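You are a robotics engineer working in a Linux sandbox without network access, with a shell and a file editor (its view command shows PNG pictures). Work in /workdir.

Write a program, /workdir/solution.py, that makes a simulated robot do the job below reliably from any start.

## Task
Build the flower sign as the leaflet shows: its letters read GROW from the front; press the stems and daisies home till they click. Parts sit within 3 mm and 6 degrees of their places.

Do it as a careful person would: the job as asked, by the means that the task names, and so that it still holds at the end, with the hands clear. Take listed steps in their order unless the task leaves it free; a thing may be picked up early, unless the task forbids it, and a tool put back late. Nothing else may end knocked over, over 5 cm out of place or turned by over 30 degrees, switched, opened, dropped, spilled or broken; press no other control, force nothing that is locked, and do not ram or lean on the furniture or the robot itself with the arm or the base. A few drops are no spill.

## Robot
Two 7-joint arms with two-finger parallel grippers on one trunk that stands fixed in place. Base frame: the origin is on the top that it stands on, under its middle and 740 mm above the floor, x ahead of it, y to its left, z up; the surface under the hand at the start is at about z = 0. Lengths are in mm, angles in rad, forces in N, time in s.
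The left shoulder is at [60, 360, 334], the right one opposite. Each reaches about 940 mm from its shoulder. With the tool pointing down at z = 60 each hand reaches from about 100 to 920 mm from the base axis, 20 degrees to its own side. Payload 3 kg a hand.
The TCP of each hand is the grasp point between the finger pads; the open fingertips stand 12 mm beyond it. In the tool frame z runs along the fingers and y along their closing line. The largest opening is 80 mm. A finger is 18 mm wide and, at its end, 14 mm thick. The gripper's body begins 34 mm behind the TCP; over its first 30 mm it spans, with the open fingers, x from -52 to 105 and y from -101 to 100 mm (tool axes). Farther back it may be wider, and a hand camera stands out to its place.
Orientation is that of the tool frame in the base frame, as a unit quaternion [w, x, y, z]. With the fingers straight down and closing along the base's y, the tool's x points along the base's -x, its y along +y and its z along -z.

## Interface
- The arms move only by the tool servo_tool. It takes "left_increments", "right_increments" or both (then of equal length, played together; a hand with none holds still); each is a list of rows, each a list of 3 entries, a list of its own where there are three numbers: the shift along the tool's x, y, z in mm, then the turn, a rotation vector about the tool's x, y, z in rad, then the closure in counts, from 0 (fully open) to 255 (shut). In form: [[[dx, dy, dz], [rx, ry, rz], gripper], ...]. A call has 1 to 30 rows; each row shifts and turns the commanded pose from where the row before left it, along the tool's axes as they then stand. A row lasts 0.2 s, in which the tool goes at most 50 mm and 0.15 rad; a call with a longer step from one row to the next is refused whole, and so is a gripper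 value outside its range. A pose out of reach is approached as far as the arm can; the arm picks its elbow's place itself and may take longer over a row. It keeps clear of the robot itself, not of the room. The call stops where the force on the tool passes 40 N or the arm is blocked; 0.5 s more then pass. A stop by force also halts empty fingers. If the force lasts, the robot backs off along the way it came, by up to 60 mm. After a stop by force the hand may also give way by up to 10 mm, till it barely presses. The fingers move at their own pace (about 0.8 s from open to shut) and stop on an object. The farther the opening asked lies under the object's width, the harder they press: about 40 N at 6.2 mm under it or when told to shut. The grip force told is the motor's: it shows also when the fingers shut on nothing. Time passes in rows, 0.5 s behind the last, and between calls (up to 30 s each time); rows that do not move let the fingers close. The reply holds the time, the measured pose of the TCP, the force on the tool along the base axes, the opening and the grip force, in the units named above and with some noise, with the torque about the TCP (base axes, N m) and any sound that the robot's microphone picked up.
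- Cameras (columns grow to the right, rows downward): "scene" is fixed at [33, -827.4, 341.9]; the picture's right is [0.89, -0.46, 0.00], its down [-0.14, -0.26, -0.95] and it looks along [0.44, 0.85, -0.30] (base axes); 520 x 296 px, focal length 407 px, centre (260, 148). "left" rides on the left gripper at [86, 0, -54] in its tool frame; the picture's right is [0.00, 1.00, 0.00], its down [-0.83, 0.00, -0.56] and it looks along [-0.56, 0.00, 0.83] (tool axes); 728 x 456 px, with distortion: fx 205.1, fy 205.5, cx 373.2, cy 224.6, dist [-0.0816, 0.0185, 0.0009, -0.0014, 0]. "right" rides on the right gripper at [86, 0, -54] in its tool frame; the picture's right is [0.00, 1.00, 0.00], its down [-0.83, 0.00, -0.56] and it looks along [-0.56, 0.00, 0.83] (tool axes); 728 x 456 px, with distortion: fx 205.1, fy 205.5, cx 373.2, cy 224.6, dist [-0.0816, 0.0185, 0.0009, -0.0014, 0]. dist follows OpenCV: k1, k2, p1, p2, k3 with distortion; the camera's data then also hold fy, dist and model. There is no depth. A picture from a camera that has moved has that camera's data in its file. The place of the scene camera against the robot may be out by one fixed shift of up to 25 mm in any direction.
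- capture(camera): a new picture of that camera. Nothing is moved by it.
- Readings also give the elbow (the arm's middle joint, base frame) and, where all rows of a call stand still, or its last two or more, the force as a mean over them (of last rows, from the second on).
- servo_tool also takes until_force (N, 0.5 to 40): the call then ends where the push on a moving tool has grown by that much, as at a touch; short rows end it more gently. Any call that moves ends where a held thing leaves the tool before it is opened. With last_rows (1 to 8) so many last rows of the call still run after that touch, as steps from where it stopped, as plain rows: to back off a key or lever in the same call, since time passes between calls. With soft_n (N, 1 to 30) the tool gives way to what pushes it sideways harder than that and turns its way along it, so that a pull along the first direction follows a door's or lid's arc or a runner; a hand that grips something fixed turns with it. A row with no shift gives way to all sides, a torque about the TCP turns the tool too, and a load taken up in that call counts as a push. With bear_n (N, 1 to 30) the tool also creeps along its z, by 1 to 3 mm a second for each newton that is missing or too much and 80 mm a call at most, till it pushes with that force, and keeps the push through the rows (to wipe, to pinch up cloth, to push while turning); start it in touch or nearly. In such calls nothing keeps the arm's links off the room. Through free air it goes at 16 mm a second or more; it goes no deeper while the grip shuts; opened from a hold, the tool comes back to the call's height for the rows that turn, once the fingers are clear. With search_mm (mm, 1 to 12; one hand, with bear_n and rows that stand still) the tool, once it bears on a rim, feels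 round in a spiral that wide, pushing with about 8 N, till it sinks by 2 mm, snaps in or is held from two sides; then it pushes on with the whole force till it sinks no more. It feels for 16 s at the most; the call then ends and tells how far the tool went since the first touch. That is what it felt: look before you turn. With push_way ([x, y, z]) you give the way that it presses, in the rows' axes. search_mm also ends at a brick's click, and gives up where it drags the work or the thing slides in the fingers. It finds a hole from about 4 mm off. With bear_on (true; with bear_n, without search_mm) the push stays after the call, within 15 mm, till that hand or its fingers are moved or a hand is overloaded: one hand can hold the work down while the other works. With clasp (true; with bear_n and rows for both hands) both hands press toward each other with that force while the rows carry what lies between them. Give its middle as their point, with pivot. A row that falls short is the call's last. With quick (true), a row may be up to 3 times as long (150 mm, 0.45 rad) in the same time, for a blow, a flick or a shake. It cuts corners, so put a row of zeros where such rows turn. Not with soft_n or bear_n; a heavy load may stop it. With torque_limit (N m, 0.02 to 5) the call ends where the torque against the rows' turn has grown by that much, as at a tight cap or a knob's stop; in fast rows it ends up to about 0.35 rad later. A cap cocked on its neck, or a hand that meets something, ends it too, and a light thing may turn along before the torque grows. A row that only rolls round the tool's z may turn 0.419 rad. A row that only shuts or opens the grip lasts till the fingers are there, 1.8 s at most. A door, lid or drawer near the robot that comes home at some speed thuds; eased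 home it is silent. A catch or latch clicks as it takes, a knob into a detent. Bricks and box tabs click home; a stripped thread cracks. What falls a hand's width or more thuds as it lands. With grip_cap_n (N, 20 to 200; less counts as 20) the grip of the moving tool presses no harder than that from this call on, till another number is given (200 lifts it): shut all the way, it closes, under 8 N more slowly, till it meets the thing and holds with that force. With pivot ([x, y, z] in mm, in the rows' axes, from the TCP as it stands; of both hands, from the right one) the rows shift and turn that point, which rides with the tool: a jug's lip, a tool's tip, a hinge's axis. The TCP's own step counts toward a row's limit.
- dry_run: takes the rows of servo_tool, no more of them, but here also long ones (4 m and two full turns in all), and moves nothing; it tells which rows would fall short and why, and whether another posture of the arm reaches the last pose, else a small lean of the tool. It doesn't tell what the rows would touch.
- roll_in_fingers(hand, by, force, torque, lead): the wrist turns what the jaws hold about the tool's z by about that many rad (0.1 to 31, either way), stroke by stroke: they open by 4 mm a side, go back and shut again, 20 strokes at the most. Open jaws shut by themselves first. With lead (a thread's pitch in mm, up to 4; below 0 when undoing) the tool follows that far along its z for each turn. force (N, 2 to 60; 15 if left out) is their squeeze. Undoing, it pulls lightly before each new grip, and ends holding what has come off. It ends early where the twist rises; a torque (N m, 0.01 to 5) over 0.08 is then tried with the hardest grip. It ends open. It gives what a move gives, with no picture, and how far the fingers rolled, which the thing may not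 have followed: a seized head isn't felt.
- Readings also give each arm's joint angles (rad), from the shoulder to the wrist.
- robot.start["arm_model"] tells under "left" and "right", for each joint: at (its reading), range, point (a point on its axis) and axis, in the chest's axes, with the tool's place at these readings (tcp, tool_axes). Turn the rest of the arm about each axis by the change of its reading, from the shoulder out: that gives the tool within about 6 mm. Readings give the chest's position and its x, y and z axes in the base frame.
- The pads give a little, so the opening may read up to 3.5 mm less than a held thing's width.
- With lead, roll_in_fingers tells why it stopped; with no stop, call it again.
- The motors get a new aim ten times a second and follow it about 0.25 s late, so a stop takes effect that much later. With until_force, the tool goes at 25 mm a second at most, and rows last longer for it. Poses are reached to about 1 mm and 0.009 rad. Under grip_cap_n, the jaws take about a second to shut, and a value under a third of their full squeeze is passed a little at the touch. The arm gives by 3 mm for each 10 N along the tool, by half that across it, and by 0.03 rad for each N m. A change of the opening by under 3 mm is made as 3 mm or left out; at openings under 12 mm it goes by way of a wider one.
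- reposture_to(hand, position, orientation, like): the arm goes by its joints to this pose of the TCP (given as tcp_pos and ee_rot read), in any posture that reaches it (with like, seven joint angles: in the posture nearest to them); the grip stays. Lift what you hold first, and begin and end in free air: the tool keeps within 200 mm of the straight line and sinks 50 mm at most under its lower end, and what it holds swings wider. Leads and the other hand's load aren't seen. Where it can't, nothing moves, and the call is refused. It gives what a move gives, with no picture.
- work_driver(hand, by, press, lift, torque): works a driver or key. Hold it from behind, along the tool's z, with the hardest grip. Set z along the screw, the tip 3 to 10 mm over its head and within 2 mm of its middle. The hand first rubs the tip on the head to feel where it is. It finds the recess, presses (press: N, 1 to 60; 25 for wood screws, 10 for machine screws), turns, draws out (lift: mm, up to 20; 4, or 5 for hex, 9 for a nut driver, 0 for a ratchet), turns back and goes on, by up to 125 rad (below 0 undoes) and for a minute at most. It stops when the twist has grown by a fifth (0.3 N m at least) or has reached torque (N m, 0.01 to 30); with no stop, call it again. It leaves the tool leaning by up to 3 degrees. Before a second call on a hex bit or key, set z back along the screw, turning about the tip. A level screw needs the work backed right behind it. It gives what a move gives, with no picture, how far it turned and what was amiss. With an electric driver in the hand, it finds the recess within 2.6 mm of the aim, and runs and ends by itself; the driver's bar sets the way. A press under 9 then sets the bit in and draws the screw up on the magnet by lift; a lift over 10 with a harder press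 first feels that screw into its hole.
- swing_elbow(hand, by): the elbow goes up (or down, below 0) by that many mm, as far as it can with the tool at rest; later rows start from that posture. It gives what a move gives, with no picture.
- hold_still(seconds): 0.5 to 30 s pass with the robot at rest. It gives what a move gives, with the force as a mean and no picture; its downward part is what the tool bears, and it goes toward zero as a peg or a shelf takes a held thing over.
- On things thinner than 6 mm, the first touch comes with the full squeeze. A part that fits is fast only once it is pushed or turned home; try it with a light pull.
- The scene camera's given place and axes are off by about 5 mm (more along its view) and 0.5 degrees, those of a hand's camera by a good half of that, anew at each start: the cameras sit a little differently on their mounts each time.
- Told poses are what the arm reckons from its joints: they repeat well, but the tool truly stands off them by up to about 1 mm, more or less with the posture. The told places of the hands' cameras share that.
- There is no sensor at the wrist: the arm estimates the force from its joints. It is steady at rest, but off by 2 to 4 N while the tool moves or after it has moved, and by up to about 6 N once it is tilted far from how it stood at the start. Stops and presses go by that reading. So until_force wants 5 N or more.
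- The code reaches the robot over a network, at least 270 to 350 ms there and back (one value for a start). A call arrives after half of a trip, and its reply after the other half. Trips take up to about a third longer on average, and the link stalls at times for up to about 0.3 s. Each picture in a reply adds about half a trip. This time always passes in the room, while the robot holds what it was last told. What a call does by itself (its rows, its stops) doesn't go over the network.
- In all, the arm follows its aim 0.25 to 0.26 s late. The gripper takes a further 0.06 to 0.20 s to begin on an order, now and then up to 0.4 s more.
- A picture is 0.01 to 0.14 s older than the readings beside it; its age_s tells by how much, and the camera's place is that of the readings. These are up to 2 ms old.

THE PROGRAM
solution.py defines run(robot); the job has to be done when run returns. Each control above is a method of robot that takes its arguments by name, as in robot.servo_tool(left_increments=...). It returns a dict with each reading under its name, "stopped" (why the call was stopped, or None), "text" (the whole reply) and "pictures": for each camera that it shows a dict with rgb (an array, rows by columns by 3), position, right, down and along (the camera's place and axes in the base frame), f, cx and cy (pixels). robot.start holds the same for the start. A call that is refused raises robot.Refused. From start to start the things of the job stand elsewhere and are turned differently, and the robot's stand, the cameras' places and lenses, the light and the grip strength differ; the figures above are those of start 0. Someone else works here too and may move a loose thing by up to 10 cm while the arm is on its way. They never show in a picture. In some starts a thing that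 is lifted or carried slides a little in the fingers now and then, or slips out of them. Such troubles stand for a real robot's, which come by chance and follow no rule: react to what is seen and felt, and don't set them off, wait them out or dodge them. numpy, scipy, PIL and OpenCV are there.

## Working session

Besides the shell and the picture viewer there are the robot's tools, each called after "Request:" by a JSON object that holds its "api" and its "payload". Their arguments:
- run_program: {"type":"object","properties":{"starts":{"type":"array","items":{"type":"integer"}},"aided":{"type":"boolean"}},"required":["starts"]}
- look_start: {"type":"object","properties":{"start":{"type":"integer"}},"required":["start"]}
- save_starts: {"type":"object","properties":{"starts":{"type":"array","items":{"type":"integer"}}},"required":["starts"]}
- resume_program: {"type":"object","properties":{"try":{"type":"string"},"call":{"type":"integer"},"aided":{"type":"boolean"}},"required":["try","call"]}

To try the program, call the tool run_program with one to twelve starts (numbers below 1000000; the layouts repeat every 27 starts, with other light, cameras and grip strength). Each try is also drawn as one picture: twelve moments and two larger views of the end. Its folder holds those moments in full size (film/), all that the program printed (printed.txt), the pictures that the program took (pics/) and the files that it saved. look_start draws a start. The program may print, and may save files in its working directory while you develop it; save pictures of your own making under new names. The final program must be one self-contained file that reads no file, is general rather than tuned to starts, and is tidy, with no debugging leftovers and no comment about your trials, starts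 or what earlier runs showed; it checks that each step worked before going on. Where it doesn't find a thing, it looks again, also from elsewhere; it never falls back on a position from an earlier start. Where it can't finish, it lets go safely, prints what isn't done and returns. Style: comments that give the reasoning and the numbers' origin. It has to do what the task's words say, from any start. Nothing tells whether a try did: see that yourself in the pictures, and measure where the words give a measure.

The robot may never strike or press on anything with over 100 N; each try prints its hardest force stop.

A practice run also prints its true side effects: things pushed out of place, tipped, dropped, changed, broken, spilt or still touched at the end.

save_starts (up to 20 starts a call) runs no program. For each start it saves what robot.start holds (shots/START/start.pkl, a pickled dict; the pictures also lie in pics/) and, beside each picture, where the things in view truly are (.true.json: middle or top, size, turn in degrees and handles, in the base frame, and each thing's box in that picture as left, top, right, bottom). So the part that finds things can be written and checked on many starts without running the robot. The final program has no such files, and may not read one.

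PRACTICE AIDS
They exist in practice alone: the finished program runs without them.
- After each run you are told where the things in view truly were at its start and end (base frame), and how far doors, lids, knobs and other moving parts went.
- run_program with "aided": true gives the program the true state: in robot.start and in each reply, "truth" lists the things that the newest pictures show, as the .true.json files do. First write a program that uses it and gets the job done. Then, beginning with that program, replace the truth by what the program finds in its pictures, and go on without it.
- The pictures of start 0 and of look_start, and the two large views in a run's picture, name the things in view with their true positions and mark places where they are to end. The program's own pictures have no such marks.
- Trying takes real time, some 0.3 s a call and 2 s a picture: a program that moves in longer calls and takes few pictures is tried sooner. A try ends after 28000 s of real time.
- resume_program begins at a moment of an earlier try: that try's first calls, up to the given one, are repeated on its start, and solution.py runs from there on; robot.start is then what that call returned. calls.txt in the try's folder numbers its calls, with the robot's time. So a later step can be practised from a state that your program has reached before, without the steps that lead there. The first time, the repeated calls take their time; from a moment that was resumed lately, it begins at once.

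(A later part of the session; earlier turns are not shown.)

```bash
cd /workdir; cat src/60* src/65* src/70*
```

```text
# --------------------------------------------------------------------------------------------
# One arm: its readings and its moves.
# --------------------------------------------------------------------------------------------

class Arm:
    def __init__(self, robot, side):
        self.robot, self.side = robot, side
        self.closure = 0
        self.part = None  # what the fingers hold
        self.hold = None  # its pose in the tool frame
        self.way_out = None  # while it is down at work: the opening and the height with which it came
        self.clicked = False  # whether a click was heard since the part was taken
        self.read(robot.start)
        picture = robot.start["pictures"][side]
        axes = np.column_stack([picture["right"], picture["down"], picture["along"]])
        self.mount = inv(self.pose) @ shift(*picture["position"]) @ turn(Rotation.from_matrix(axes).as_rotvec())
        self.camera_error = np.eye(4)  # from where the camera is told to sit to where it sits
        self.cast = np.array([0.08, -0.06])  # the chroma of grey in its pictures

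    def read(self, reply):
        w, x, y, z = reply[self.side + "_ee_rot"]
        self.pose = shift(*reply[self.side + "_tcp_pos"]) @ turn(Rotation.from_quat([x, y, z, w]).as_rotvec())
        self.posture = np.array(reply[self.side + "_joint angles"], float)
        self.opening = reply[self.side + "_grip_width"]
        self.clicked |= any(sound in str(reply.get("heard")) for sound in ("snap", "click"))
        if self.part is not None and (self.opening < 3 or "left the tool" in str(reply["stopped"])):
            part = self.give_up_part()
            part.lose()
            raise Trouble(f"the {part.name} slipped out of the fingers")
        return reply

    def give_up_part(self):
        part, self.part = self.part, None
        part.pose = self.pose @ self.hold
        return part

    def boxes(self):
        load = [] if self.part is None else [self.hold @ self.part.solids]
        return np.concatenate([hand_boxes(self.opening)] + load)

    def rows(self, poses, step=40.0):
        """Rows for straight moves through the poses, from where the tool is measured to be."""
        rows, here = [], self.pose
        for pose in poses:
            distance, angle = apart(here, pose)
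            count = int(max(distance / step, angle / 0.12)) + 1
            for part in 1 / np.arange(count, 0, -1):
                there = between(here, pose, part)
                change = inv(here) @ there
                rows.append([change[:3, 3].tolist(), turn_vector(change).tolist(), self.closure])
                here = there
        return rows

    def still(self, count):
        return [[[0.0] * 3, [0.0] * 3, self.closure]] * count

    def play(self, rows, **options):
        for first in range(0, len(rows), 30):
            reply = self.read(self.robot.servo_tool(**{self.side + "_increments": rows[first:first + 30]}, **options))
            if reply["stopped"]:
                break
        return reply

    def move(self, *poses, step=40.0, **options):
        return self.play(self.rows(poses, step), **options)

    def glide(self, *poses):
        """Straight moves near things that should touch nothing."""
        stopped = self.move(*poses, step=20, until_force=12)["stopped"]
        distance, angle = apart(self.pose, poses[-1])
        if stopped or distance > 3 or angle > 0.04:
            raise Trouble(f"the {self.side} hand ended {distance:.0f} mm from its aim ({stopped or 'with no stop'})")

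    def can_move(self, *poses):
        rows = self.rows(poses, 15.0)
        reply = self.robot.dry_run(**{self.side + "_increments": rows if len(rows) <= 30 else self.rows(poses)})
        return not any("fall short" in key for key in reply)

    def grip(self, opening):
        closure = int(round(255 * (1 - min(opening, 80) / 80)))
        if closure != self.closure:
            self.closure = closure
            self.play(self.still(1))

    def back_out(self):
        """Rises straight to where it came from, slowly at first; empty fingers open before that."""
        if self.way_out is not None:
            opening, height = self.way_out
            if self.part is None:
                self.grip(opening)
            rise = height - self.pose[2, 3]
            self.move(*[shift(z=up) @ self.pose for up in (4, 12, 24) if up < rise], shift(z=rise) @ self.pose, step=25)
            self.way_out = None

    def reposture(self, posture, halvings=3):
        """Goes straight in the joints. A leg that the robot refuses is halved, and at last servoed."""
        pose = tool_pose(self.side, posture)
        x, y, z, w = Rotation.from_matrix(pose[:3, :3]).as_quat()
        try:
            reply = self.read(self.robot.reposture_to(hand=self.side, position=pose[:3, 3].tolist(),
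                                                      orientation=[w, x, y, z], like=posture.tolist()))
        except self.robot.Refused as refusal:
            if halvings:
                self.reposture((self.posture + posture) / 2, halvings - 1)
                return self.reposture(posture, halvings - 1)
            if not self.can_move(pose):
                raise Trouble(f"the {self.side} arm's move was refused: {refusal}")
            reply = self.move(pose, step=20)
        if reply["stopped"]:
            raise Trouble(f"the {self.side} arm was stopped on its way: {reply['stopped']}")


# --------------------------------------------------------------------------------------------
# Pictures.
# --------------------------------------------------------------------------------------------

def box_ranges(eye, rays, solids):
    """How far each unit ray goes till it meets one of the boxes."""
    to_box = np.moveaxis(inv(solids)[:, :3], 1, 0)
    start, way = (to_box @ [*eye, 1])[..., None], to_box[..., :3] @ rays.T + 1e-12
    middle, half = -start / way, 1 / np.abs(way)
    enter, leave = functools.reduce(np.maximum, middle - half), functools.reduce(np.minimum, middle + half)
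    return np.where((enter < leave) & (enter > 0), enter, np.inf).min(axis=0, initial=np.inf)


def ball_ranges(eye, rays, balls):
    along = rays @ (balls[:, :3] - eye).T
    chord = balls[:, 3] ** 2 - norm(balls[:, :3] - eye) ** 2 + along ** 2
    return np.where((chord > 0) & (along > 0), along - np.sqrt(np.abs(chord)), np.inf).min(axis=1)


def sample(image, pixels):
    flat = pixels.reshape(-1, pixels.shape[-2] or 1, 2).astype(np.float32)
    values = cv2.remap(image, flat, None, cv2.INTER_LINEAR, borderMode=cv2.BORDER_REPLICATE) if flat.size else np.zeros(0)
    return values.reshape(pixels.shape[:-1] + image.shape[2:])


def distort(flat, distortion):
    k1, k2, p1, p2, k3 = distortion
    r = dot(flat, flat)[..., None]
    return flat * (1 + r * (k1 + r * (k2 + r * k3)) + 2 * flat @ [[p2], [p1]]) + r * [p2, p1]


@functools.lru_cache
def ray_table(size, focal, centre, distortion):
    """The ray through each pixel, in the camera's axes."""
    flat = aim = (np.stack(np.meshgrid(*map(np.arange, size)), axis=-1) - centre) / focal
    for _ in range(12):
        flat = flat + 0.7 * (aim - distort(flat, distortion))
    return np.pad(flat, ((0, 0), (0, 0), (0, 1)), constant_values=1).astype(np.float32)


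def chroma(rgb):
    logs = np.log(rgb + 8)  # the 8 keeps the grain of dark places from counting
    return logs[..., ::2] - logs[..., 1:2]


class View:
    """A picture from a hand's camera, with the robot as it then stood."""

    def __init__(self, picture, arm, arms):
        self.arm, self.tool, self.opening = arm, arm.pose, arm.opening
        self.rgb = picture["rgb"].astype(np.float32)
        self.focal = np.array([picture["f"], picture["fy"]])
        self.centre = np.array([picture["cx"], picture["cy"]])
        self.distortion = picture["dist"]
        self.size = np.array(self.rgb.shape[1::-1])
        self.ray_table = ray_table(*map(tuple, (self.size, self.focal, self.centre, self.distortion)))
        self.balls = np.concatenate([limb_balls(a.side, link_frames(a.side, a.posture))[0, LINK <= (5 if a is arm else 7)]
                                     for a in arms]) + [0, 0, 0, 10]
        self.solids = np.concatenate([FIXED[1:], FEET, arm.pose @ hand_boxes(arm.opening)[[0, 5, 6, 7, 8]]]
                                     + [a.pose @ hand_boxes(a.opening) for a in arms if a is not arm])
        self.balance()

    def balance(self):
        """Takes the exposure from the table top, and the camera's colour cast from it and the wood.

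        Glare moves those two colours opposite ways, so it cancels in their mean.
        """
        pixels = np.stack(np.meshgrid(np.arange(4, self.size[0], 5), np.arange(4, 300, 5)), axis=-1).reshape(-1, 2)
        rays, eye = self.rays(pixels), self.pose[:3, 3]
        spots = eye - rays * eye[2] / np.minimum(rays[:, 2:], -1e-3)
        rgb = self.rgb[pixels[:, 1], pixels[:, 0]]
        casts = chroma(rgb) - np.array([COLOURS["table"], COLOURS["wood"]])[:, None]
        table, wood = (norm(spots - [280, 0, 0]) < 600) & (norm(casts - self.arm.cast) < 0.17)
        self.brightness = np.median(rgb[table if table.sum() > 200 else ...].max(axis=1))
        if table.sum() > 800 and wood.sum() > 80:
            self.arm.cast = (np.median(casts[0, table], axis=0) + np.median(casts[1, wood], axis=0)) / 2
        self.cast = self.arm.cast.astype(np.float32)

    def chances(self, rgb):
        """For each pixel value the chance of each of the COLOURS."""
        tint = chroma(rgb) - self.cast
        along, across = tint @ HUES.T - DEPTHS, tint @ (HUES[:, ::-1] * np.float32([1, -1])).T
        off = (along / SPREAD_ALONG) ** 2 + (across / SPREAD_ACROSS) ** 2
        near = 1 / (1 + off / 8)
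        odds = np.square(np.square(near)) * near / (SPREAD_ALONG * SPREAD_ACROSS)
        light = functools.reduce(np.maximum, np.moveaxis(rgb, -1, 0)) / self.brightness
        odds[..., COLOUR_NUMBER["dark"]] /= 1 + (light / 0.75) ** 8
        chances = odds / (odds @ np.ones((len(COLOURS), 1), np.float32) + 0.5)
        chances[..., COLOUR_NUMBER["white"]] *= 1 - 1 / (1 + (light / 0.8) ** 6)
        for name, likes in BLURS_INTO.items():
            chances[..., COLOUR_NUMBER[name]] += sum(share * chances[..., COLOUR_NUMBER[like]] for like, share in likes.items())
        return chances

    def colour_maps(self):
        return np.moveaxis(200 * self.chances(cv2.GaussianBlur(self.rgb, (0, 0), 0.6)), 2, 0).astype(np.uint8)

    @property
    def pose(self):
        """The camera is taken to ride on the told tool, so that errors of that pose cancel in moves."""
        return self.tool @ self.arm.mount @ self.arm.camera_error

    def pixels(self, points):
        """Where points show; those behind the camera fall far outside the picture."""
        local = (points - self.pose[:3, 3]) @ self.pose[:3, :3]
        return distort(np.clip(local[..., :2] / np.maximum(local[..., 2:], 1e-3), -5, 5), self.distortion) * self.focal + self.centre

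    def rays(self, pixels):
        return unit(sample(self.ray_table, pixels)) @ self.pose[:3, :3].T

    def frames(self, pixels, border=4):
        inside = np.abs(pixels - (self.size - 1) / 2) < self.size / 2 - border
        return inside[..., 0] & inside[..., 1]

    def free_range(self, rays, solids):
        eye = self.pose[:3, 3]
        return np.minimum(box_ranges(eye, rays, np.concatenate([self.solids, *solids])), ball_ranges(eye, rays, self.balls))

    def coarse_sight(self):
        """The rays through every third pixel, and how far the robot lets them go."""
        pixels = np.stack(np.meshgrid(*[np.arange(1, size, 3) for size in self.size]), axis=-1)
        rays = self.rays(pixels)
        return rays, np.array([self.free_range(row, []) for row in rays])

    def range_map(self, solids):
        rays, ranges = self.coarse_sight
        for solid in solids:
            ranges = np.minimum(ranges, box_ranges(self.pose[:3, 3], rays.reshape(-1, 3), solid).reshape(ranges.shape))
        return cv2.resize(np.minimum(ranges, 1e4).astype(np.float32), tuple(self.size), interpolation=cv2.INTER_NEAREST)


# Points on the lines that a shape should show: where they are on it, the direction across the
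# line in the picture, and the colours' numbers behind and ahead in that direction (-1: background).
Lines = namedtuple("Lines", "view points across behind ahead")


def lines_of(shape, pose, view, solids, most=240):
    """The shape's outline and colour borders, as far as the robot and the solids leave them in view."""
    eye = apply(inv(pose), view.pose[:3, 3])
    facing = dot(shape.normals, eye - shape.triangles[:, 0]) > 0
    a, b = shape.line_faces.T
    shown = (facing[a] != facing[b]) | (facing[a] & shape.differ(a, b))
    points = shape.line_points[shown]
    pixels = view.pixels(apply(pose, points))
    steps = view.pixels(apply(pose, points + shape.line_steps[shown])) - pixels
    run = np.cumsum(np.append(0, np.minimum(norm(steps), 10) * view.frames(pixels)))[1:]
    total = run.max(initial=0)
    chosen = np.unique(np.searchsorted(run, np.arange(0.5, total, max(1.5, total / most))))
    points, pixels, across = points[chosen], pixels[chosen], unit(steps[chosen]) @ [[0, -1], [1, 0]]
    ranges = norm(points - eye)
    sides = np.array([-across, across])
    faces, far = shape.first_hits(eye, view.rays(pixels + 0.6 * sides).reshape(-1, 3) @ pose[:3, :3])
    free = view.free_range(view.rays(pixels + 1.5 * sides).reshape(-1, 3), solids)
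    faces, far, free = (values.reshape(2, -1) for values in (faces, far, free))
    good = np.all((far > 0.9 * ranges) & (free > 0.985 * ranges - 1), axis=0) & np.any(far < 1.1 * ranges, axis=0)
    good &= shape.differ(*faces) | (np.minimum(*faces) < 0)
    return Lines(view, points[good], across[good], *np.append(shape.colours, -1)[faces[:, good]])


# --------------------------------------------------------------------------------------------
# Fitting shapes to pictures. A twist is a small shift and turn (six numbers) in some frame.
# --------------------------------------------------------------------------------------------

STEP = 0.5  # px between samples across a line
# How far a told tool pose is off from one posture to the next: "up to about 1 mm".
POSTURE_ERROR = np.array([0.6, 0.6, 0.6, 0.0015, 0.0015, 0.0015])
# How far a camera is off its mount: "a good half" of 5 mm and 0.5 degrees, and more along its view.
MOUNT_ERROR = np.array([3.0, 3.0, 5.0, 0.008, 0.008, 0.008])


def twisted(twist):
    return shift(*twist[:3]) @ turn(twist[3:])


def twist_of(pose):
    return np.append(pose[:3, 3], turn_vector(pose))


def find_edges(lines, pose, reach):
    """For each point of the lines: how many px across it the picture shows its edge, and how plainly.

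    An edge is a steep change that has the right colours on its two sides.
    """
    view, across = lines.view, lines.across[:, None]
    offsets = np.arange(-reach - 4, reach + 4.01, STEP)
    track = view.pixels(apply(pose, lines.points))[:, None] + offsets[:, None] * across
    along = across @ [[0, 1], [-1, 0]]
    rgb = sum(sample(view.rgb, track + aside * along) for aside in (-1, 0, 1)) / 3
    light = rgb @ np.full(3, 1 / 3, np.float32)
    slope = norm(np.roll(rgb, -1, axis=1) - np.roll(rgb, 1, axis=1)) / (light.mean(axis=1, keepdims=True) + 20)
    chances = view.chances(rgb)
    behind, ahead = (chances[np.arange(len(rgb)), :, colour] for colour in (lines.behind, lines.ahead))
    behind, ahead = (np.where(colour[:, None] < 0, 1 - 0.7 * other, own)
                     for colour, own, other in ((lines.behind, behind, ahead), (lines.ahead, ahead, behind)))
    behind, ahead = ((np.roll(chance, 3 * way, axis=1) + np.roll(chance, 6 * way, axis=1)) / 2
                     for chance, way in ((behind, 1), (ahead, -1)))
    # A hole is told by being darker than what is round it.
    darkening = np.clip(8 * np.log((np.roll(light, 2, axis=1) + 8) / (np.roll(light, -2, axis=1) + 8)), -1, 1)
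    behind = np.where(lines.behind[:, None] == COLOUR_NUMBER["dark"], np.maximum(-darkening, 0), behind)
    ahead = np.where(lines.ahead[:, None] == COLOUR_NUMBER["dark"], np.maximum(darkening, 0), ahead)
    peaks = (slope >= np.roll(slope, 1, axis=1)) & (slope >= np.roll(slope, -1, axis=1)) & (np.abs(offsets) <= reach)
    plain = peaks * slope / (slope + 0.1) * (0.1 + 0.9 * behind) * (0.1 + 0.9 * ahead)
    best = np.argmax(plain / (1 + (offsets / reach) ** 2), axis=1)
    near = np.clip(best[:, None] + np.arange(-2, 3), 0, len(offsets) - 1)
    weights = np.take_along_axis(slope, near, axis=1) ** 2 + 1e-9
    weights -= 0.9 * weights.min(axis=1, keepdims=True)
    return dot(weights, offsets[near]) / weights.sum(axis=1), plain[np.arange(len(rgb)), best]


def edge_rates(lines, pose, frame):
    """By how many px each point moves across its line for a twist of the shape in that frame."""
    points = apply(pose, lines.points)
    pixels = lines.view.pixels(points + 0.1 * np.vstack([np.zeros(3), frame[:3, :3].T])[:, None])
    pull = dot(pixels[1:] - pixels[0], lines.across).T / 0.1
    return np.hstack([pull, np.cross(apply(inv(frame), points), pull)])


def solve_twists(equations, spreads, offsets, scale):
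    """The twists that best meet the edges, are small against their spreads and undo the offsets.

    Each equation stands for one picture: rates for the twists, rates for the error of the arm's
    posture (None if that doesn't enter), the edges' offsets and their weights. Edges that
    disagree by much more than the scale lose their say. Returns the twists and their spreads.
    """
    count = len(spreads)
    spreads = np.concatenate([spreads] + [POSTURE_ERROR] * len(equations))
    rates = []
    for i, (shared, own, _, _) in enumerate(equations):
        rates.append(np.pad(shared, ((0, 0), (0, len(spreads) - count))))
        if own is not None:
            rates[-1][:, count + 6 * i:count + 6 * i + 6] = own
    rates = np.concatenate(rates) * spreads
    misses, weights = (np.concatenate([equation[k] for equation in equations]) for k in (2, 3))
    prior = -np.pad(offsets, (0, len(spreads) - count)) / spreads
    twists = np.zeros(len(spreads))
    for width in (3 * scale, 1.5 * scale, scale, scale):
        # Neighbouring points err alike, so each counts as if it were good to about 1 px only.
        weighted = rates.T * weights / (1 + ((misses - rates @ twists) / width) ** 2) ** 2 / max(1, scale ** 2)
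        spread = np.linalg.inv(weighted @ rates + np.eye(len(spreads)))
        twists = spread @ (weighted @ misses + prior)
    return (twists * spreads)[:count], (np.sqrt(np.diag(spread)) * spreads)[:count]


# A fit: the pose, the share of the lines that the pictures confirm, how many px of line that is
# out of, and how uncertain the pose is.
Fit = namedtuple("Fit", "pose match length spread")


def fit(shape, pose, views, solids, spreads, reaches=(6, 3, 2), frame=None, held=False):
    """Moves a shape till its lines lie on the pictures' edges; spreads say how far it may go.

    The spreads count in the frame, which is level at the shape's origin if none is given.
    """
    frame = on_table(*pose[:2, 3], 0, pose[2, 3]) if frame is None else frame
    start, spread, match, length = pose, np.array(spreads, float), 0.0, 0.0
    for reach in reaches:
        seen = [lines for lines in (lines_of(shape, pose, view, solids) for view in views) if len(lines.points) > 3]
        views = [lines.view for lines in seen]
        if not seen:
            return Fit(pose, 0.0, 0.0, spread)
        edges = [find_edges(lines, pose, reach) for lines in seen]
        rates = [edge_rates(lines, pose, frame) for lines in seen]
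        twist, spread = solve_twists([(rate, None if held else edge_rates(lines, pose, lines.view.tool), *edge)
                                      for lines, rate, edge in zip(seen, rates, edges)],
                                     spreads, twist_of(inv(frame) @ pose @ inv(start) @ frame), 0.3 + reach / 6)
        pose = frame @ twisted(twist) @ inv(frame) @ pose
        agreement = np.concatenate([plain / (1 + ((miss - rate @ twist) / 1.2) ** 4) for rate, (miss, plain) in zip(rates, edges)])
        match, length = agreement.mean(), len(agreement)
    return Fit(pose, match, length, spread)


def pad_lines(view):
    """The borders of the dark finger pads that the camera sees, in the tool frame."""
    x, y, back, tip = 9.4, view.opening / 2 + 9.3, -5.7, 8.6  # measured on calibrated pictures
    corners = np.array([(x, y - 7, tip), (x, y, tip), (x, y, back), (-x, y, back), (-x, y - 7, back)])
    points = np.linspace(corners[:-1], corners[1:], 12)[2:-2].reshape(-1, 3)
    steps = np.tile(unit(np.diff(corners, axis=0)), (8, 1))
    points, steps = np.vstack([points, points * [1, -1, 1]]), np.vstack([steps, steps * [-1, 1, -1]])
    along = unit(view.pixels(apply(view.tool, points + steps)) - view.pixels(apply(view.tool, points)))
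    return Lines(view, points, along @ [[0, -1], [1, 0]], np.full(len(points), COLOUR_NUMBER["dark"]), np.full(len(points), -1))


def calibrate(arms, views, kit, things, reaches):
    """Finds where the cameras truly sit, and with that anew where the things stand on the table.

    The pads are near and tell mostly a camera's shift; the things are far and tell its turn.
    """
    spreads = np.concatenate([MOUNT_ERROR] * len(arms) + [[20, 20, 1e-3, 1e-6, 1e-6, 0.2]] * len(things))
    for reach in reaches:
        equations = []
        frames = [shift(*thing.pose[:3, 3]) for thing in things]
        for view in views:
            targets = [(lines_of(thing.shape, thing.pose, view, kit.solids(but=[thing])), thing.pose) for thing in things]
            parts = []
            for k, (lines, pose) in enumerate(targets + [(pad_lines(view), view.tool)] * (view.opening > 70)):
                if len(lines.points) > 3:
                    rates = np.zeros((len(lines.points), len(arms) + len(things), 6))
                    rates[:, arms.index(view.arm)] = -edge_rates(lines, pose, view.pose)
                    if k < len(things):
                        rates[:, len(arms) + k] = edge_rates(lines, pose, frames[k])
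                    parts.append((rates.reshape(len(rates), -1), edge_rates(lines, pose, view.tool) * (k < len(things)),
                                  *find_edges(lines, pose, reach)))
            if parts:
                equations.append([np.concatenate(column) for column in zip(*parts)])
        offsets = np.concatenate([twist_of(arm.camera_error) for arm in arms] + [np.zeros(6 * len(things))])
        twists, spread = (values.reshape(-1, 6) for values in solve_twists(equations, spreads, offsets, 0.3 + reach / 6))
        for arm, twist in zip(arms, twists):
            arm.camera_error = arm.camera_error @ twisted(twist)
        for thing, frame, twist in zip(things, frames, twists[len(arms):]):
            thing.pose = frame @ twisted(twist) @ inv(frame) @ thing.pose
    return spread[:len(arms)]
```

```bash
cd /workdir; cat src/72* src/75*
```

```text
class ColourSearch:
    """Looks for the poses at which a shape's main colour shows in the pictures."""

    def __init__(self, shape, views, solids, is_possible):
        self.shape, self.views, self.is_possible, self.random = shape, views, is_possible, np.random.default_rng(0)
        colours = shape.colours[shape.probe_faces]
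        colour = np.bincount(colours).argmax()
        self.probes, self.normals = shape.probes[colours == colour], shape.normals[shape.probe_faces[colours == colour]]
        self.ranges = [view.range_map(solids) for view in views]
        self.evidence = []
        for view in views:
            # A wide stretch of the colour, such as the floor or the table top, counts for nothing.
            shown = view.colour_maps[colour].astype(np.float32) / 200
            width = int(3.5 * shape.radius * view.focal[0] / max(view.pose[2, 3], 100))
            self.evidence.append(shown - 0.25 - 0.75 * cv2.blur(shown, (width, width)))

    def seeds(self, rests, count):
        """Poses, each one of the rests turned and shifted on the table, with a probe on a likely pixel."""
        found = []
        for view, evidence, ranges in zip(self.views, self.evidence, self.ranges):
            likely = np.argwhere(evidence > 0.1)
            rows, columns = likely[self.random.integers(len(likely), size=count if len(likely) else 0)].T
            poses = spins(360)[self.random.integers(360, size=len(rows))] @ self.random.choice(rests, len(rows))
            probes = (poses[:, :3, :3] @ self.random.choice(self.probes, len(rows))[..., None])[..., 0] + poses[:, :3, 3]
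            rays, eye = view.rays(np.column_stack([columns, rows])), view.pose[:3, 3]
            far = (probes[:, 2] - eye[2]) / np.minimum(rays[:, 2], -1e-3)
            poses[:, :2, 3] += (eye + far[:, None] * rays - probes)[:, :2]
            found.append(poses[(far > 0) & (far < ranges[rows, columns])])
        found = np.concatenate(found)
        return found[self.is_possible(found)]

    def scores(self, poses):
        points = self.probes @ poses[:, :3, :3].transpose(0, 2, 1) + poses[:, None, :3, 3]
        normals = self.normals @ poses[:, :3, :3].transpose(0, 2, 1)
        total = np.zeros(len(poses))
        for view, evidence, ranges in zip(self.views, self.evidence, self.ranges):
            to_eye, pixels = view.pose[:3, 3] - points, view.pixels(points)
            far = norm(to_eye)
            weights = np.maximum(0, dot(normals, to_eye)) / far ** 2
            total += np.sum(weights * sample(evidence, pixels) * view.frames(pixels) * (far < sample(ranges, pixels) + 3), axis=1)
        return total * self.is_possible(poses)

    def distinct(self, poses, scores, count):
        """The best poses that put the shape at clearly different places."""
        order = np.argsort(-scores)[:400]
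        order = order[scores[order] > 0]
        marks = self.probes[::7] @ poses[order, :3, :3].transpose(0, 2, 1) + poses[order, None, :3, 3]
        middles, sizes = marks.mean(axis=1), marks.std(axis=1)
        open_ones, chosen = np.ones(len(order), bool), []
        while open_ones.any() and len(chosen) < count:
            i = np.argmax(open_ones)
            chosen.append(order[i])
            open_ones &= norm(middles - middles[i]) + 2 * norm(sizes - sizes[i]) > 0.2 * self.shape.radius + 2
        return poses[chosen]

    def jostled(self, poses, freedom, step):
        """The poses, each shifted and turned about the shape's middle by about so many of its radii."""
        poses = np.array(poses)
        twists = self.random.normal(size=(len(poses), 6)) * freedom * step
        turned = Rotation.from_rotvec(1.5 * twists[:, 3:]).as_matrix() @ poses[:, :3, :3]
        poses[:, :3, 3] += self.shape.radius * twists[:, :3] + (poses[:, :3, :3] - turned) @ self.shape.middle
        poses[:, :3, :3] = turned
        return poses

    def climb(self, poses, freedom, count):
        """The best few poses near the given ones, by random steps that get shorter."""
        for keep, step in ((4 * count, 0.2), (4 * count, 0.12), (2 * count, 0.08), (2 * count, 0.05), (count, 0.03), (count, 0.02)):
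            poses = self.distinct(poses, self.scores(poses), keep) if len(poses) else poses
            if not len(poses):
                break
            trials = np.concatenate([poses[None], [self.jostled(poses, freedom, step) for _ in range(24)]])
            best = self.scores(trials.reshape(-1, 4, 4)).reshape(len(trials), -1).argmax(axis=0)
            poses = trials[best, np.arange(len(poses))]
        return poses


# --------------------------------------------------------------------------------------------
# Knowing where the things are.
# --------------------------------------------------------------------------------------------

# A true pose has a match of 0.3 to 0.7, as not every edge has contrast; a wrong one under 0.2.
FOUND, CLEARLY_FOUND = 0.23, 0.38
FLAT, FREE = np.array([1.0, 1, 0, 0, 0, 1]), np.ones(6)
RESTING = np.array([8, 8, 0.3, 0.015, 0.015, 0.2])  # a part leans a little in its holder
STANDING = np.array([25, 25, 0.01, 1e-4, 1e-4, 0.5])
ANYHOW = np.array([8, 8, 8, 0.3, 0.3, 0.3])
# Between flat pads a part can only slide along them and pitch about the closing line (tool axes).
HELD = np.array([0.8, 0.15, 0.8, 0.005, 0.02, 0.005])
SLID = np.array([5, 0.3, 5, 0.02, 0.3, 0.02])
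# How a thing that stands still may seem to have moved, from the errors of the told tool pose.
SEEMING = np.array([1.5, 1.5, 0.5, 0.002, 0.002, 0.005])
NEAR_REACHES = (14, 7, 4, 2)
NOTHING = Fit(None, 0.0, 0, None)


def best_of(fits):
    return max(fits, key=lambda found: found.match, default=NOTHING)


class Sight:
    def __init__(self, kit, arms):
        self.kit, self.arms = kit, arms

    def solids(self, *but):
        for arm in self.arms:
            if arm.part is not None:
                arm.part.pose = arm.pose @ arm.hold
        for part in self.kit.parts:
            if part.fitted and self.kit.plinth.pose is not None:
                part.pose = self.kit.plinth.pose @ part.seat
        return self.kit.solids(but=but)

    def fit(self, thing, pose, views, spreads, reaches=None):
        """A fit whose match is marked down where few lines back it, or where it is free to tilt."""
        reaches = reaches or ((8, 4, 2) if isinstance(thing, Part) else (20, 12, 7, 4, 2))
        found = fit(thing.shape, pose, views, self.solids(thing), spreads, reaches)
        return found._replace(match=found.match * min(1, found.length / 60) * (0.88 if spreads is ANYHOW else 1))

    def find(self, thing, views, near=None, radius=np.inf):
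        """The best fit that the pictures offer for the thing. Its own pose is not used."""
        # A stem would readily fit the edges of the other one, so that is given a wide berth.
        others = [part.pose @ column(20, part.length) for part in self.kit.stems if thing in self.kit.stems
                  and part is not thing and part.pose is not None]
        solids = np.concatenate([FEET, FIXED, *self.solids(thing), *others])

        def is_possible(poses):
            middles = poses[:, :3] @ [*thing.shape.middle, 1]
            free = ball_gaps(np.pad(middles, ((0, 0), (0, 1))), solids).min(axis=0) > 2
            within = (middles[:, 0] > -130) & (middles[:, 0] < 720) & (np.abs(middles[:, 1]) < 1000)
            return free & within & (near is None or norm((middles - near)[:, :2]) < radius)

        def best_from(poses, spreads):
            fits = [self.fit(thing, pose @ twin, views, spreads) for pose in poses for twin in thing.twins]
            return best_of(found for found in fits if is_possible(found.pose[None])[0])

        search = ColourSearch(thing.shape, views, self.solids(thing), is_possible)
        stages = [(thing.rests, FLAT, STANDING)]
        if isinstance(thing, Part):
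            stages = [(thing.rests[:1], FLAT, RESTING), (thing.rests[1:], FLAT, RESTING), (thing.rests, FREE, ANYHOW)]
        results = []
        for rests, freedom, spreads in stages:
            best = best_from(search.climb(search.seeds(np.array(rests), 900), freedom, 5), spreads)
            # Colour places a thing only roughly, and the fit may then have caught the wrong edges.
            for step in (0.2, 0.15, 0.1):
                if 0.5 * FOUND < best.match < 1.15 * CLEARLY_FOUND:
                    best = best_of([best, best_from(search.jostled([best.pose] * (6 // len(thing.twins)), freedom, step), spreads)])
            results.append(best)
            if best.match > CLEARLY_FOUND:
                break
        return best_of(results)

    def calibrate(self, views):
        """Finds the plinth, and from it and the pads where the cameras sit. Returns whether it did."""
        plinth = self.kit.plinth
        plinth.pose = self.find(plinth, views).pose
        if plinth.pose is not None:
            calibrate(self.arms, views, self.kit, [plinth], (16, 10, 6, 3, 2, 2))
            found = best_of(self.fit(plinth, plinth.pose @ twin, views, STANDING, (3, 2)) for twin in plinth.twins)
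            plinth.pose = found.pose if found.match > CLEARLY_FOUND else None
        return plinth.pose is not None

    def find_lost(self, views):
        """Looks for all that has no pose, the plainest things first."""
        kit = self.kit
        # The holders look alike, and the W is nearly as blue as the table: they need a hint.
        hints = {kit.letter_holder: (kit.letters, 75), kit.flower_holder: (kit.stems, 75), kit.letters[3]: (kit.letters, 150)}
        for thing in [kit.leaflet, kit.plinth, *kit.letters[:3], *kit.stems, *hints, *kit.pots, *kit.daisies]:
            near, radius = None, np.inf
            if thing in hints:
                loose = [part.middle() for part in hints[thing][0] if part.pose is not None and not part.fitted]
                if thing.last_pose is not None:
                    near, radius = thing.middle(), 250
                elif loose:
                    near, radius = np.mean(loose, axis=0), hints[thing][1]
            if thing.pose is None and (near is not None or thing not in hints):
                found = self.find(thing, views, near, radius)
                if isinstance(thing, Part) and thing.last_pose is not None and kit.plinth.pose is not None:
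                    found = best_of([found, self.fit_at_seat(thing, views)])  # it may have slipped into its place
                if found.match > FOUND:
                    # Once letters hide its slots, the plinth looks the same either way round.
                    turned_little = thing is kit.plinth and any(part.fitted for part in kit.letters)
                    thing.pose = nearest(found.pose @ thing.twins, thing.last_pose) if turned_little else found.pose
                    thing.inspected = False

    def refit(self, thing, views):
        """The fit from where the thing is thought to be."""
        spreads = RESTING if isinstance(thing, Part) else STANDING * [0.15, 0.15, 1, 1, 1, 0.05]
        twins = thing.twins if thing in self.kit.daisies else [np.eye(4)]
        return best_of(self.fit(thing, thing.pose @ twin, views, spreads, NEAR_REACHES) for twin in twins)

    def confirm(self, thing, view):
        """Measures anew where a thing is. If it has moved, so may others: it is then given as lost."""
        found = self.refit(thing, [view])
        if found.match < FOUND or norm(apply(found.pose, thing.shape.middle) - thing.middle()) > 8:
            thing.lose()
            raise Trouble(f"the {thing.name} does not show at its place")
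        thing.pose = found.pose

    def lose_moved(self, views):
        """Has those things lost that should show in the pictures, and don't do so at their place."""
        held = [arm.part for arm in self.arms]
        for thing in self.kit.things:
            if thing.pose is not None and thing not in held and not getattr(thing, "fitted", False):
                found = self.refit(thing, views)
                moved_by = norm(apply(found.pose, thing.shape.middle) - thing.middle())
                if found.length > 60 and (found.match < 0.8 * FOUND or moved_by > 4 + 0.06 * thing.shape.radius):
                    thing.lose()

    def from_here(self, thing, view):
        """A thing's pose as one picture has it, taking on the error of the told tool pose there."""
        return fit(thing.shape, thing.pose, [view], self.solids(thing), SEEMING, (4, 3, 2), held=True).pose

    def measure_hold(self, arm, view):
        """Measures how the part sits in the fingers. Returns whether it showed there at all."""
        part = arm.part
        frame = view.tool @ turn(np.arctan2(arm.hold[0, 2], arm.hold[2, 2]) * Y)  # z along the part
        twins, spin = (part.twins, [0, 0, 0, 0, 0, 0.1]) if part.kind == "daisy" else (spins(1), 0)

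        def fit_from(spreads, slide=0.0, pitch=0.0):
            starts = view.tool @ shift(z=slide) @ turn(pitch * Y) @ arm.hold @ twins
            return best_of(fit(part.shape, start, [view], self.solids(part), spreads + spin, NEAR_REACHES, frame, held=True)
                           for start in starts)

        kept, slid = fit_from(HELD), fit_from(SLID)
        if max(kept.match, slid.match) < CLEARLY_FOUND:
            slid = best_of([slid] + [fit_from(SLID, slide, pitch) for slide in (0, 8) for pitch in (-0.6, -0.35, -0.15, 0.15, 0.35, 0.6)])
        found = slid if slid.match > 1.1 * kept.match else kept
        if found.match > FOUND:
            arm.hold = inv(view.tool) @ found.pose
        return found.match > FOUND

    def fit_at_seat(self, part, views):
        """The fit at a part's seat. A letter is taken to face the wrong way only if that fits clearly better."""
        spreads = [1.5, 1.5, 1.5, 0.03, 0.03, 0.03 if part.kind == "letter" else 0.15]
        right, *turned = (self.fit(part, self.kit.plinth.pose @ part.seat @ twin, views, spreads, (6, 3, 2)) for twin in part.twins)
        return best_of([right] + [found for found in turned if part.kind != "letter" or found.match > 1.15 * right.match])

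    def is_seated(self, part, pose):
        """By the task's measure: within 3 mm and 6 degrees of its place."""
        seat = self.kit.plinth.pose @ part.seat
        distance, angle = apart(nearest(seat @ part.spins, pose), pose)
        tilt = np.arccos(min(1, pose[2, 2]))
        return distance < 3 and (angle if part.kind == "letter" else tilt) < np.radians(6)

    def shows_seated(self, part, views):
        found = self.fit_at_seat(part, views)
        return found.match > FOUND and self.is_seated(part, found.pose)

    def bare_table(self, views):
        """Points of the table top round which the pictures show nothing else for a hand's width."""
        points = np.array([(x, y, 0.0) for x in range(0, 700, 40) for y in range(-880, 900, 40)])
        patch = np.concatenate([spins(16) @ [radius, 0, 0, 0] for radius in (0, 15, 30, 45, 60)])[:, :3]
        bare = np.zeros(len(points), bool)
        for view in views:
            pixels = view.pixels(points[:, None] + patch)
            bare |= np.all(view.frames(pixels) & (sample(view.colour_maps[COLOUR_NUMBER["table"]], pixels) > 40), axis=1)
        return points[bare]
```

```bash
cd /workdir; cat src/78* src/80*
```

```text
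# --------------------------------------------------------------------------------------------
# Planning: which arm takes a part with which grasp, and where it looks from.
# --------------------------------------------------------------------------------------------

NO_LOAD = boxes()
TOWERS = np.concatenate([FOOT[side] @ column(75, 400) for side in SIDES])  # the arms' upright parts
# A place for a part, in the frame of a base (None: the table), and how deep the part goes in there.
Spot = namedtuple("Spot", "base pose entry is_seat", defaults=[False])
# A way to take or leave a part, and the spot that it is taken to. Costs under EASY are everyday work.
Option = namedtuple("Option", "cost side grasp station spot", defaults=[None])
EASY = 3.3


def pose_of(spot):
    return spot.pose if spot.base is None else spot.base.pose @ spot.pose


def opening_for(grasp):
    return min(80.0, grasp.width + 9)


def grasp_of(arm):
    return Grasp(inv(arm.hold), arm.opening + 1, 0.0)


def raised(side, point):
    """An arm out of the way: nearly upright, its shoulder's narrow side toward the point."""
    way = inv(FOOT[side])[:2, 3] + point[:2]
    return np.array([np.arctan2(way[1], way[0]) * SIGN[side][0], -0.25, 0, 0.7, 0, 1.6, 0])


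class Planner:
    def __init__(self, kit, arms, sight):
        self.kit, self.arms, self.sight = kit, arms, sight
        self.shunned = {side: [] for side in SIDES}  # stations where work went wrong
        self.unseen = [boxes((-1000, 1000, -1000, 1000, 0, 250))]  # kept out of till the table has been seen
        self.bare_table = np.zeros((0, 3))  # points where the pictures showed nothing but the top

    def room(self, side, but=(), clear_of=None):
        """The room of one arm, with the other as it stands or raised clear of a point."""
        other = self.arms[OTHER[side]]
        held = [arm.part for arm in self.arms.values()]
        posture = other.posture if clear_of is None else raised(other.side, clear_of)
        return Room(side, self.sight.solids(*but, *held) + self.unseen, posture, other.boxes(), self.shunned[side])

    def viewpoint(self, thing, point, distance, dislike):
        """The best arm and station for a picture of a point; dislike rates the directions of view."""
        best = None
        solids = np.concatenate([FIXED, TOWERS, *self.sight.solids(thing, *[arm.part for arm in self.arms.values()])])
        for side, arm in self.arms.items():
            tools = np.concatenate([spins(24) @ turn(np.radians(lean) * Y) @ DOWN for lean in (-15, 0, 15, 34)])
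            cameras = tools @ arm.mount
            ways = cameras[:, :3, 2]
            tools[:, :3, 3] = point - distance * ways - cameras[:, :3, 3]
            room = self.room(side, clear_of=point)
            # An arm that holds a part does the looking itself: to make way it would have to lift it high.
            costs = dislike(ways) + 4.0 * (box_ranges(point, -ways, solids) < distance) + 6.0 * (self.arms[OTHER[side]].part is not None)
            free = room.hand_gap(tools, arm.boxes()) > TRAVEL_GAP + 10
            station = best_station(room, tools[free], tools[free], costs[free], arm.boxes(), NO_LOAD, arm.posture)
            if station:
                cost = station.cost + 0.002 * norm(arm.pose[:3, 3] - point)
                best = Option(cost, side, None, station) if best is None or cost < best.cost else best
        return best

    def station(self, side, part, pose, grasp):
        """The best way for one arm to take or leave the part at a pose with this grasp, or None."""
        works = part.levelled(pose) @ part.spins @ grasp.pose
        works = works[works[:, 2, 2] < 0.1]
        if not len(works) or norm(pose[:2, 3] - FOOT[side][:2, 3]) > 1000:
            return None
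        room = self.room(side, but=[part], clear_of=pose[:3, 3])
        hand, load = hand_boxes(opening_for(grasp)), inv(grasp.pose) @ part.solids
        works = works[box_gaps(works[:, None] @ hand, GUARDS) > SELF_GAP]
        gap = room.hand_gap(works, hand)
        works, gap = works[gap > WORK_GAP], gap[gap > WORK_GAP]
        lift = np.zeros(len(works))
        for up in range(25, 260, 20):
            waiting = np.nonzero((lift == 0) & (gap > WORK_GAP))[0]
            if len(waiting):
                higher = shift(z=up) @ works[waiting]
                gap[waiting] = np.minimum(gap[waiting], room.hand_gap(higher, hand))
                free = room.hand_gap(higher, np.concatenate([hand, load])) > TRAVEL_GAP + 2
                free &= box_gaps(higher[:, None] @ hand, pose @ part.solids) > TRAVEL_GAP + 2
                lift[waiting[free]] = up * (up > 40)
        works, gap, lift = (values[(lift > 0) & (gap > WORK_GAP)] for values in (works, gap, lift))
        hovers = works.copy()
        hovers[:, 2, 3] += lift
        lean = np.arccos(np.clip(-works[:, 2, 2], -1, 1))
        costs = 0.5 * np.maximum(0, 1 - gap / 8) + 0.8 * lean
        return best_station(room, works, hovers, costs, hand, load, self.arms[side].posture)

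    def options(self, part, pose):
        """All arms and grasps that work at the pose, the best first."""
        grasps = part.grasps if pose[2, 2] > np.cos(0.15) else part.grasps + part.odd_grasps
        found = [(side, grasp, self.station(side, part, pose, grasp)) for side in SIDES for grasp in grasps]
        return sorted((Option(station.cost + grasp.cost, side, grasp, station) for side, grasp, station in found if station),
                      key=lambda option: option.cost)

    def seat(self, part):
        return Spot(self.kit.plinth, part.seat, part.entry, True)

    def best_to(self, spot, part, options, limit=np.inf):
        """The best of the options whose grasp also works at the spot, with the cost of both; or None."""
        best = None
        for option in options:
            if option.cost + option.grasp.cost + 0.2 < limit:
                station = self.station(option.side, part, pose_of(spot), option.grasp)
                if station and option.cost + option.grasp.cost + station.cost < limit:
                    limit = option.cost + option.grasp.cost + station.cost
                    best = option._replace(cost=limit, spot=spot)
        return best

    def handiest(self, spots, part, sides):
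        """The free ones of the spots, those first that are open and at a good reach for these arms."""
        rated = []
        for spot in spots:
            pose = pose_of(spot)
            gap = box_gaps((pose @ part.solids)[None], np.concatenate([FEET, FIXED[1:], *self.sight.solids(part, spot.base)]))[0]
            if gap > (30 if spot.base is None else 8):
                rated.append((sum((norm(pose[:2, 3] - FOOT[side][:2, 3]) - 480) ** 2 for side in sides) - 500 * gap, spot))
        return [spot for _, spot in sorted(rated, key=lambda pair: pair[0])]

    def table_spots(self, part, sides, poses, count):
        """The poses at so many places on the bare table that lie well apart."""
        chosen = []
        for spot in self.handiest([Spot(None, shift(*point), 0.0) for point in self.bare_table], part, sides):
            if len(chosen) < count and all(apart(spot.pose, other)[0] > 90 for other in chosen):
                chosen.append(spot.pose)
        return [Spot(None, place @ pose, 0.0) for place in chosen for pose in poses]

    def spots(self, part, sides):
        """Free places where the part can be stood, the best first."""
        kit = self.kit
        if part.kind == "letter":
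            slots = [(kit.letter_holder, shift(x, y, HOLDER_TOP)) for x in (-47, 0, 47) for y in (-35, 35)]
            slots += [(kit.plinth, other.seat) for other in kit.letters if {part.name, other.name} == {"G", "O"}]  # same tenon
            slots = [Spot(base, pose @ twin, TENON) for base, pose in slots for twin in part.twins]
        else:
            slots = [Spot(kit.flower_holder, shift(x, 40, HOLDER_PLATE), 20.0) for x in (-40, 40) if part.kind == "stem"]
        slots = self.handiest([slot for slot in slots if slot.base.pose is not None], part, sides)
        if part.kind == "letter":  # at a pinch it stands on its tenons
            return slots + self.table_spots(part, sides, shift(z=TENON) @ spins(6), 3)
        return slots if part.kind == "stem" else self.table_spots(part, sides, spins(1), 12)

    def relay(self, part, takes, limit=np.inf):
        """The best of the takes to a spot from which a new grasp gets the part to its seat; or None."""
        leaves, best = takes and self.options(part, pose_of(self.seat(part))), None
        for spot in self.spots(part, (takes[0].side, leaves[0].side)) if leaves else []:
            trouble = 3.0 if spot.base is None and part.kind == "letter" else 1.0
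            second = self.best_to(spot, part, leaves[:10], limit - trouble)
            first = second and self.best_to(spot, part, takes[:16], limit - trouble)
            if first:
                limit = max(first.cost, second.cost) + trouble
                best = first._replace(cost=limit)
                if limit < EASY + 1:
                    break
        return best

    def lay_down(self, part, takes):
        """The best of the takes to lay a fallen part on the open table, where there is room for a better grasp."""
        for lay in part.lays if takes else []:
            for spot in self.table_spots(part, SIDES, spins(4) @ lay, 3):
                found = self.best_to(spot, part, takes[:16])
                if found:
                    return found._replace(cost=found.cost + 5)
        return None

    def take(self, part):
        """The best way to take a part toward its seat, or None."""
        takes = self.options(part, part.pose)
        direct = self.best_to(self.seat(part), part, takes)
        if direct and direct.cost < EASY + 1:
            return direct
        return self.relay(part, takes, direct.cost if direct else np.inf) or direct or (None if part.is_upright() else self.lay_down(part, takes))

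    def order(self, parts):
        """The parts in an order in which none shuts out a later one, and the hardest is about easiest."""
        places = [part.pose for part in parts]

        @functools.cache
        def cost(part, place, later):
            for other in parts:
                other.fitted = other is not part and other not in dict(later)
            for other, its_place in later + ((part, place),):
                other.pose = places[its_place]
            take = self.take(part)
            return take.cost if take else np.inf

        def search(pending, limit):
            for i, (part, place) in enumerate(pending):
                later = pending[:i] + pending[i + 1:]
                rest = search(later, limit) if cost(part, place, later) < limit else None
                if rest is not None:
                    return [(part, place)] + rest
            return None if pending else []

        def crowding(pair):  # a seat near an arm's foot leaves the hand few choices, so it is tried first
            return min(norm(pose_of(self.seat(pair[0]))[:2, 3] - FOOT[side][:2, 3]) for side in SIDES)

        # The pots are alike, so either may go on either stem.
        shares = itertools.permutations(range(len(parts))) if parts[0].kind == "pot" else [range(len(parts))]
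        starts = [tuple(sorted(zip(parts, share), key=crowding)) for share in shares]
        found = next(filter(None, (search(start, limit) for limit in (EASY, 4.3, 5.5, 7, 10, 100) for start in starts)), None)
        for part, place in found or starts[0]:
            part.fitted, part.pose = False, places[place]
        if not found:
            raise Trouble("no way was found to bring the " + " and the ".join(part.name for part in parts) + " into place")
        return [part for part, _ in found]

    def new_spot(self, arm, toward_seat):
        """Where the held part can go as it is held: its seat, a spot for a new grasp, or any spot."""
        part = arm.part
        held = [Option(0.0, arm.side, grasp_of(arm), None)]
        found = toward_seat and (self.best_to(self.seat(part), part, held) or self.relay(part, held))
        found = found or next(filter(None, (self.best_to(spot, part, held) for spot in self.spots(part, [arm.side]))), None)
        found = found or self.lay_down(part, held)
        if not found:
            raise Trouble(f"there is no place where the {part.name} can be set down")
        return found.spot


# --------------------------------------------------------------------------------------------
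# Getting about and looking round.
# --------------------------------------------------------------------------------------------

# Where a camera looks straight down from, with y on its arm's side. The first set covers all
# that the arms reach; the second shows what stood behind something in the first.
SURVEYS = [((140, 680, 480), (380, 450, 500), (380, 100, 500)), ((330, 720, 460), (540, 280, 460), (250, 30, 460))]
LOOKING_DOWN = turn(np.pi * unit(X + Y))


class Scout:
    def __init__(self, robot):
        self.robot, self.kit = robot, Kit()
        self.arms = {side: Arm(robot, side) for side in SIDES}
        self.sight = Sight(self.kit, list(self.arms.values()))
        self.planner = Planner(self.kit, self.arms, self.sight)

    def look(self, arm):
        """A picture, after a rest that lets the arm catch up with its aim."""
        arm.read(self.robot.hold_still(seconds=0.5))
        return View(self.robot.capture(camera=arm.side)["pictures"][arm.side], arm, self.sight.arms)

    def travel(self, arm, posture):
        arm.back_out()
        # Nothing but the leaflet (265 mm) stands higher than the finished sign (157 mm).
        height = 290 if self.kit.leaflet.pose is None else 165
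        for height, berth, effort in ((height, 20, 200), (height, 0, 1000), (0, 0, 1000)):
            way = WayFinder(self.planner.room(arm.side), arm.posture, posture, arm.boxes(), height, berth).way(effort)
            if way is not None:
                for stop in (stop for a, b in zip(way, way[1:]) for stop in short_legs(arm.side, a, b)):
                    arm.reposture(stop)
                return
        raise Trouble(f"there is no clear way for the {arm.side} arm")

    def go_to(self, arm, station):
        """Raises the other arm if it is at all in the way, and goes to the station's hover pose."""
        other, point = self.arms[OTHER[arm.side]], station.work[:3, 3]
        postures = np.array([station.posture, follow(arm.side, [station.posture], station.work[None])[0][0]])
        slack, best = (self.planner.room(arm.side, clear_of=where).arm_slack(postures, arm.boxes()) for where in (None, point))
        clear = raised(other.side, point)
        with self.shunning(arm, station):
            if np.abs(other.posture - clear)[1:].max() > 0.3 or np.any(slack < best - 1):
                try:
                    self.travel(other, clear)
                except Trouble:  # this arm may itself be in the way of that
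                    self.travel(arm, READY)
                    self.travel(other, clear)
            self.travel(arm, station.posture)

    @contextlib.contextmanager
    def shunning(self, arm, station):
        """If what is done within goes wrong, other stations are preferred from then on."""
        try:
            yield
        except Trouble:
            self.planner.shunned[arm.side].append(station)
            raise

    def survey(self, eyes):
        views = []
        for arm, (x, y, z) in itertools.product(self.arms.values(), eyes):
            foot = FOOT[arm.side][:3, 3]
            eye = np.array([x, y * np.sign(foot[1]), z])
            outward = np.arctan2(eye[1] - foot[1], eye[0] - foot[0])  # the fingers then hide the far side only
            asides = np.array([0, -0.3, 0.3])
            tools = np.array([on_table(*eye[:2], outward + aside, z) for aside in asides]) @ LOOKING_DOWN @ inv(arm.mount)
            station = best_station(self.planner.room(arm.side, clear_of=eye), tools, tools, np.abs(asides), arm.boxes(), NO_LOAD, arm.posture)
            if station and arm.part is None:
                self.go_to(arm, station)
                arm.grip(80)
                views.append(self.look(arm))
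        return views

    def views_of(self, thing, point, distance, best_way):
        """Pictures of a point, each from a new side and about along or against the best way."""
        taken = []

        def dislike(ways):
            return 3 * (1 - np.abs(ways @ best_way)) + sum(np.interp(ways @ way, (0.6, 1), (0, 4)) for way in taken)

        for _ in range(4):
            option = self.planner.viewpoint(thing, point, distance, dislike)
            if option:
                self.go_to(self.arms[option.side], option.station)
                view = self.look(self.arms[option.side])
                taken.append(view.pose[:3, 2])
                yield view

    def get_overview(self):
        """Finds where the cameras sit and where everything stands."""
        for arm in self.arms.values():
            arm.move(shift(z=420 - arm.pose[2, 3]) @ arm.pose)
        views = []
        for eyes in SURVEYS:
            if any(thing.pose is None for thing in self.kit.things):
                views += self.survey(eyes)
                if self.kit.plinth.pose is not None or self.sight.calibrate(views):
                    self.sight.find_lost(views)
        if self.kit.plinth.pose is None:
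            raise Trouble("the plinth was not found")
        self.planner.unseen, self.planner.bare_table = [], self.sight.bare_table(views)

    def find_again(self, needed):
        """Looks for needed things that were lost: round their last place, and then all over."""
        def take_in(views):
            self.sight.lose_moved(views)
            self.sight.find_lost(views)

        for thing in needed:
            if thing.pose is None and thing.last_pose is not None:
                take_in(list(itertools.islice(self.views_of(thing, thing.middle(), 330, Z), 2)))
        for eyes in SURVEYS:
            if any(thing.pose is None for thing in needed):
                take_in(self.survey(eyes))
        for thing in needed:
            if thing.pose is None:
                raise Trouble(f"the {thing.name} was not found")

    def inspect(self, part):
        """A closer look, to tell which way a G or an R faces or how a tipped part lies."""
        views = []
        for view in self.views_of(part, part.middle(), 220, part.pose[:3, 1] if part.kind == "letter" else np.zeros(3)):
            views.append(view)
            if part.is_upright():
                second, best = sorted((self.sight.fit(part, part.pose @ twin, views, RESTING, NEAR_REACHES) for twin in part.twins),
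                                      key=lambda found: found.match)
                if best.match > max(CLEARLY_FOUND, 1.25 * second.match):
                    break
            else:
                best = best_of([self.sight.fit(part, part.pose @ twin, views, ANYHOW, NEAR_REACHES) for twin in part.twins]
                               + [self.sight.find(part, views, part.middle(), 30)] * (len(views) > 1))
                if len(views) > 1:
                    break
        if not views or best.match < FOUND:
            part.lose()
            raise Trouble(f"the {part.name} does not show at its place")
        part.pose, part.inspected = best.pose, True

    def review(self, parts, views):
        """Makes sure that the parts sit in their places, by the given pictures or else by new ones."""
        plinth = self.kit.plinth
        doubted = [part for part in parts if not (views and self.sight.shows_seated(part, views))]
        if doubted:
            middle = np.mean([apply(plinth.pose @ part.seat, part.shape.middle) for part in doubted], axis=0)
            for view in self.views_of(doubted[0], middle, 260, plinth.pose[:3, 1]):
                self.sight.confirm(plinth, view)
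                views = views + [view]
                doubted = [part for part in doubted if not self.sight.shows_seated(part, [view])]
                if not doubted:
                    break
        # What was felt to go home is taken again only if it is plainly seen elsewhere.
        for part in doubted:
            found = best_of([self.sight.fit_at_seat(part, views), self.sight.find(part, views, middle, 300)])
            if found.match > CLEARLY_FOUND and not self.sight.is_seated(part, found.pose):
                part.fitted, part.pose, part.inspected = False, found.pose, False
                raise Trouble(f"the {part.name} shows out of its place")
        return doubted
```

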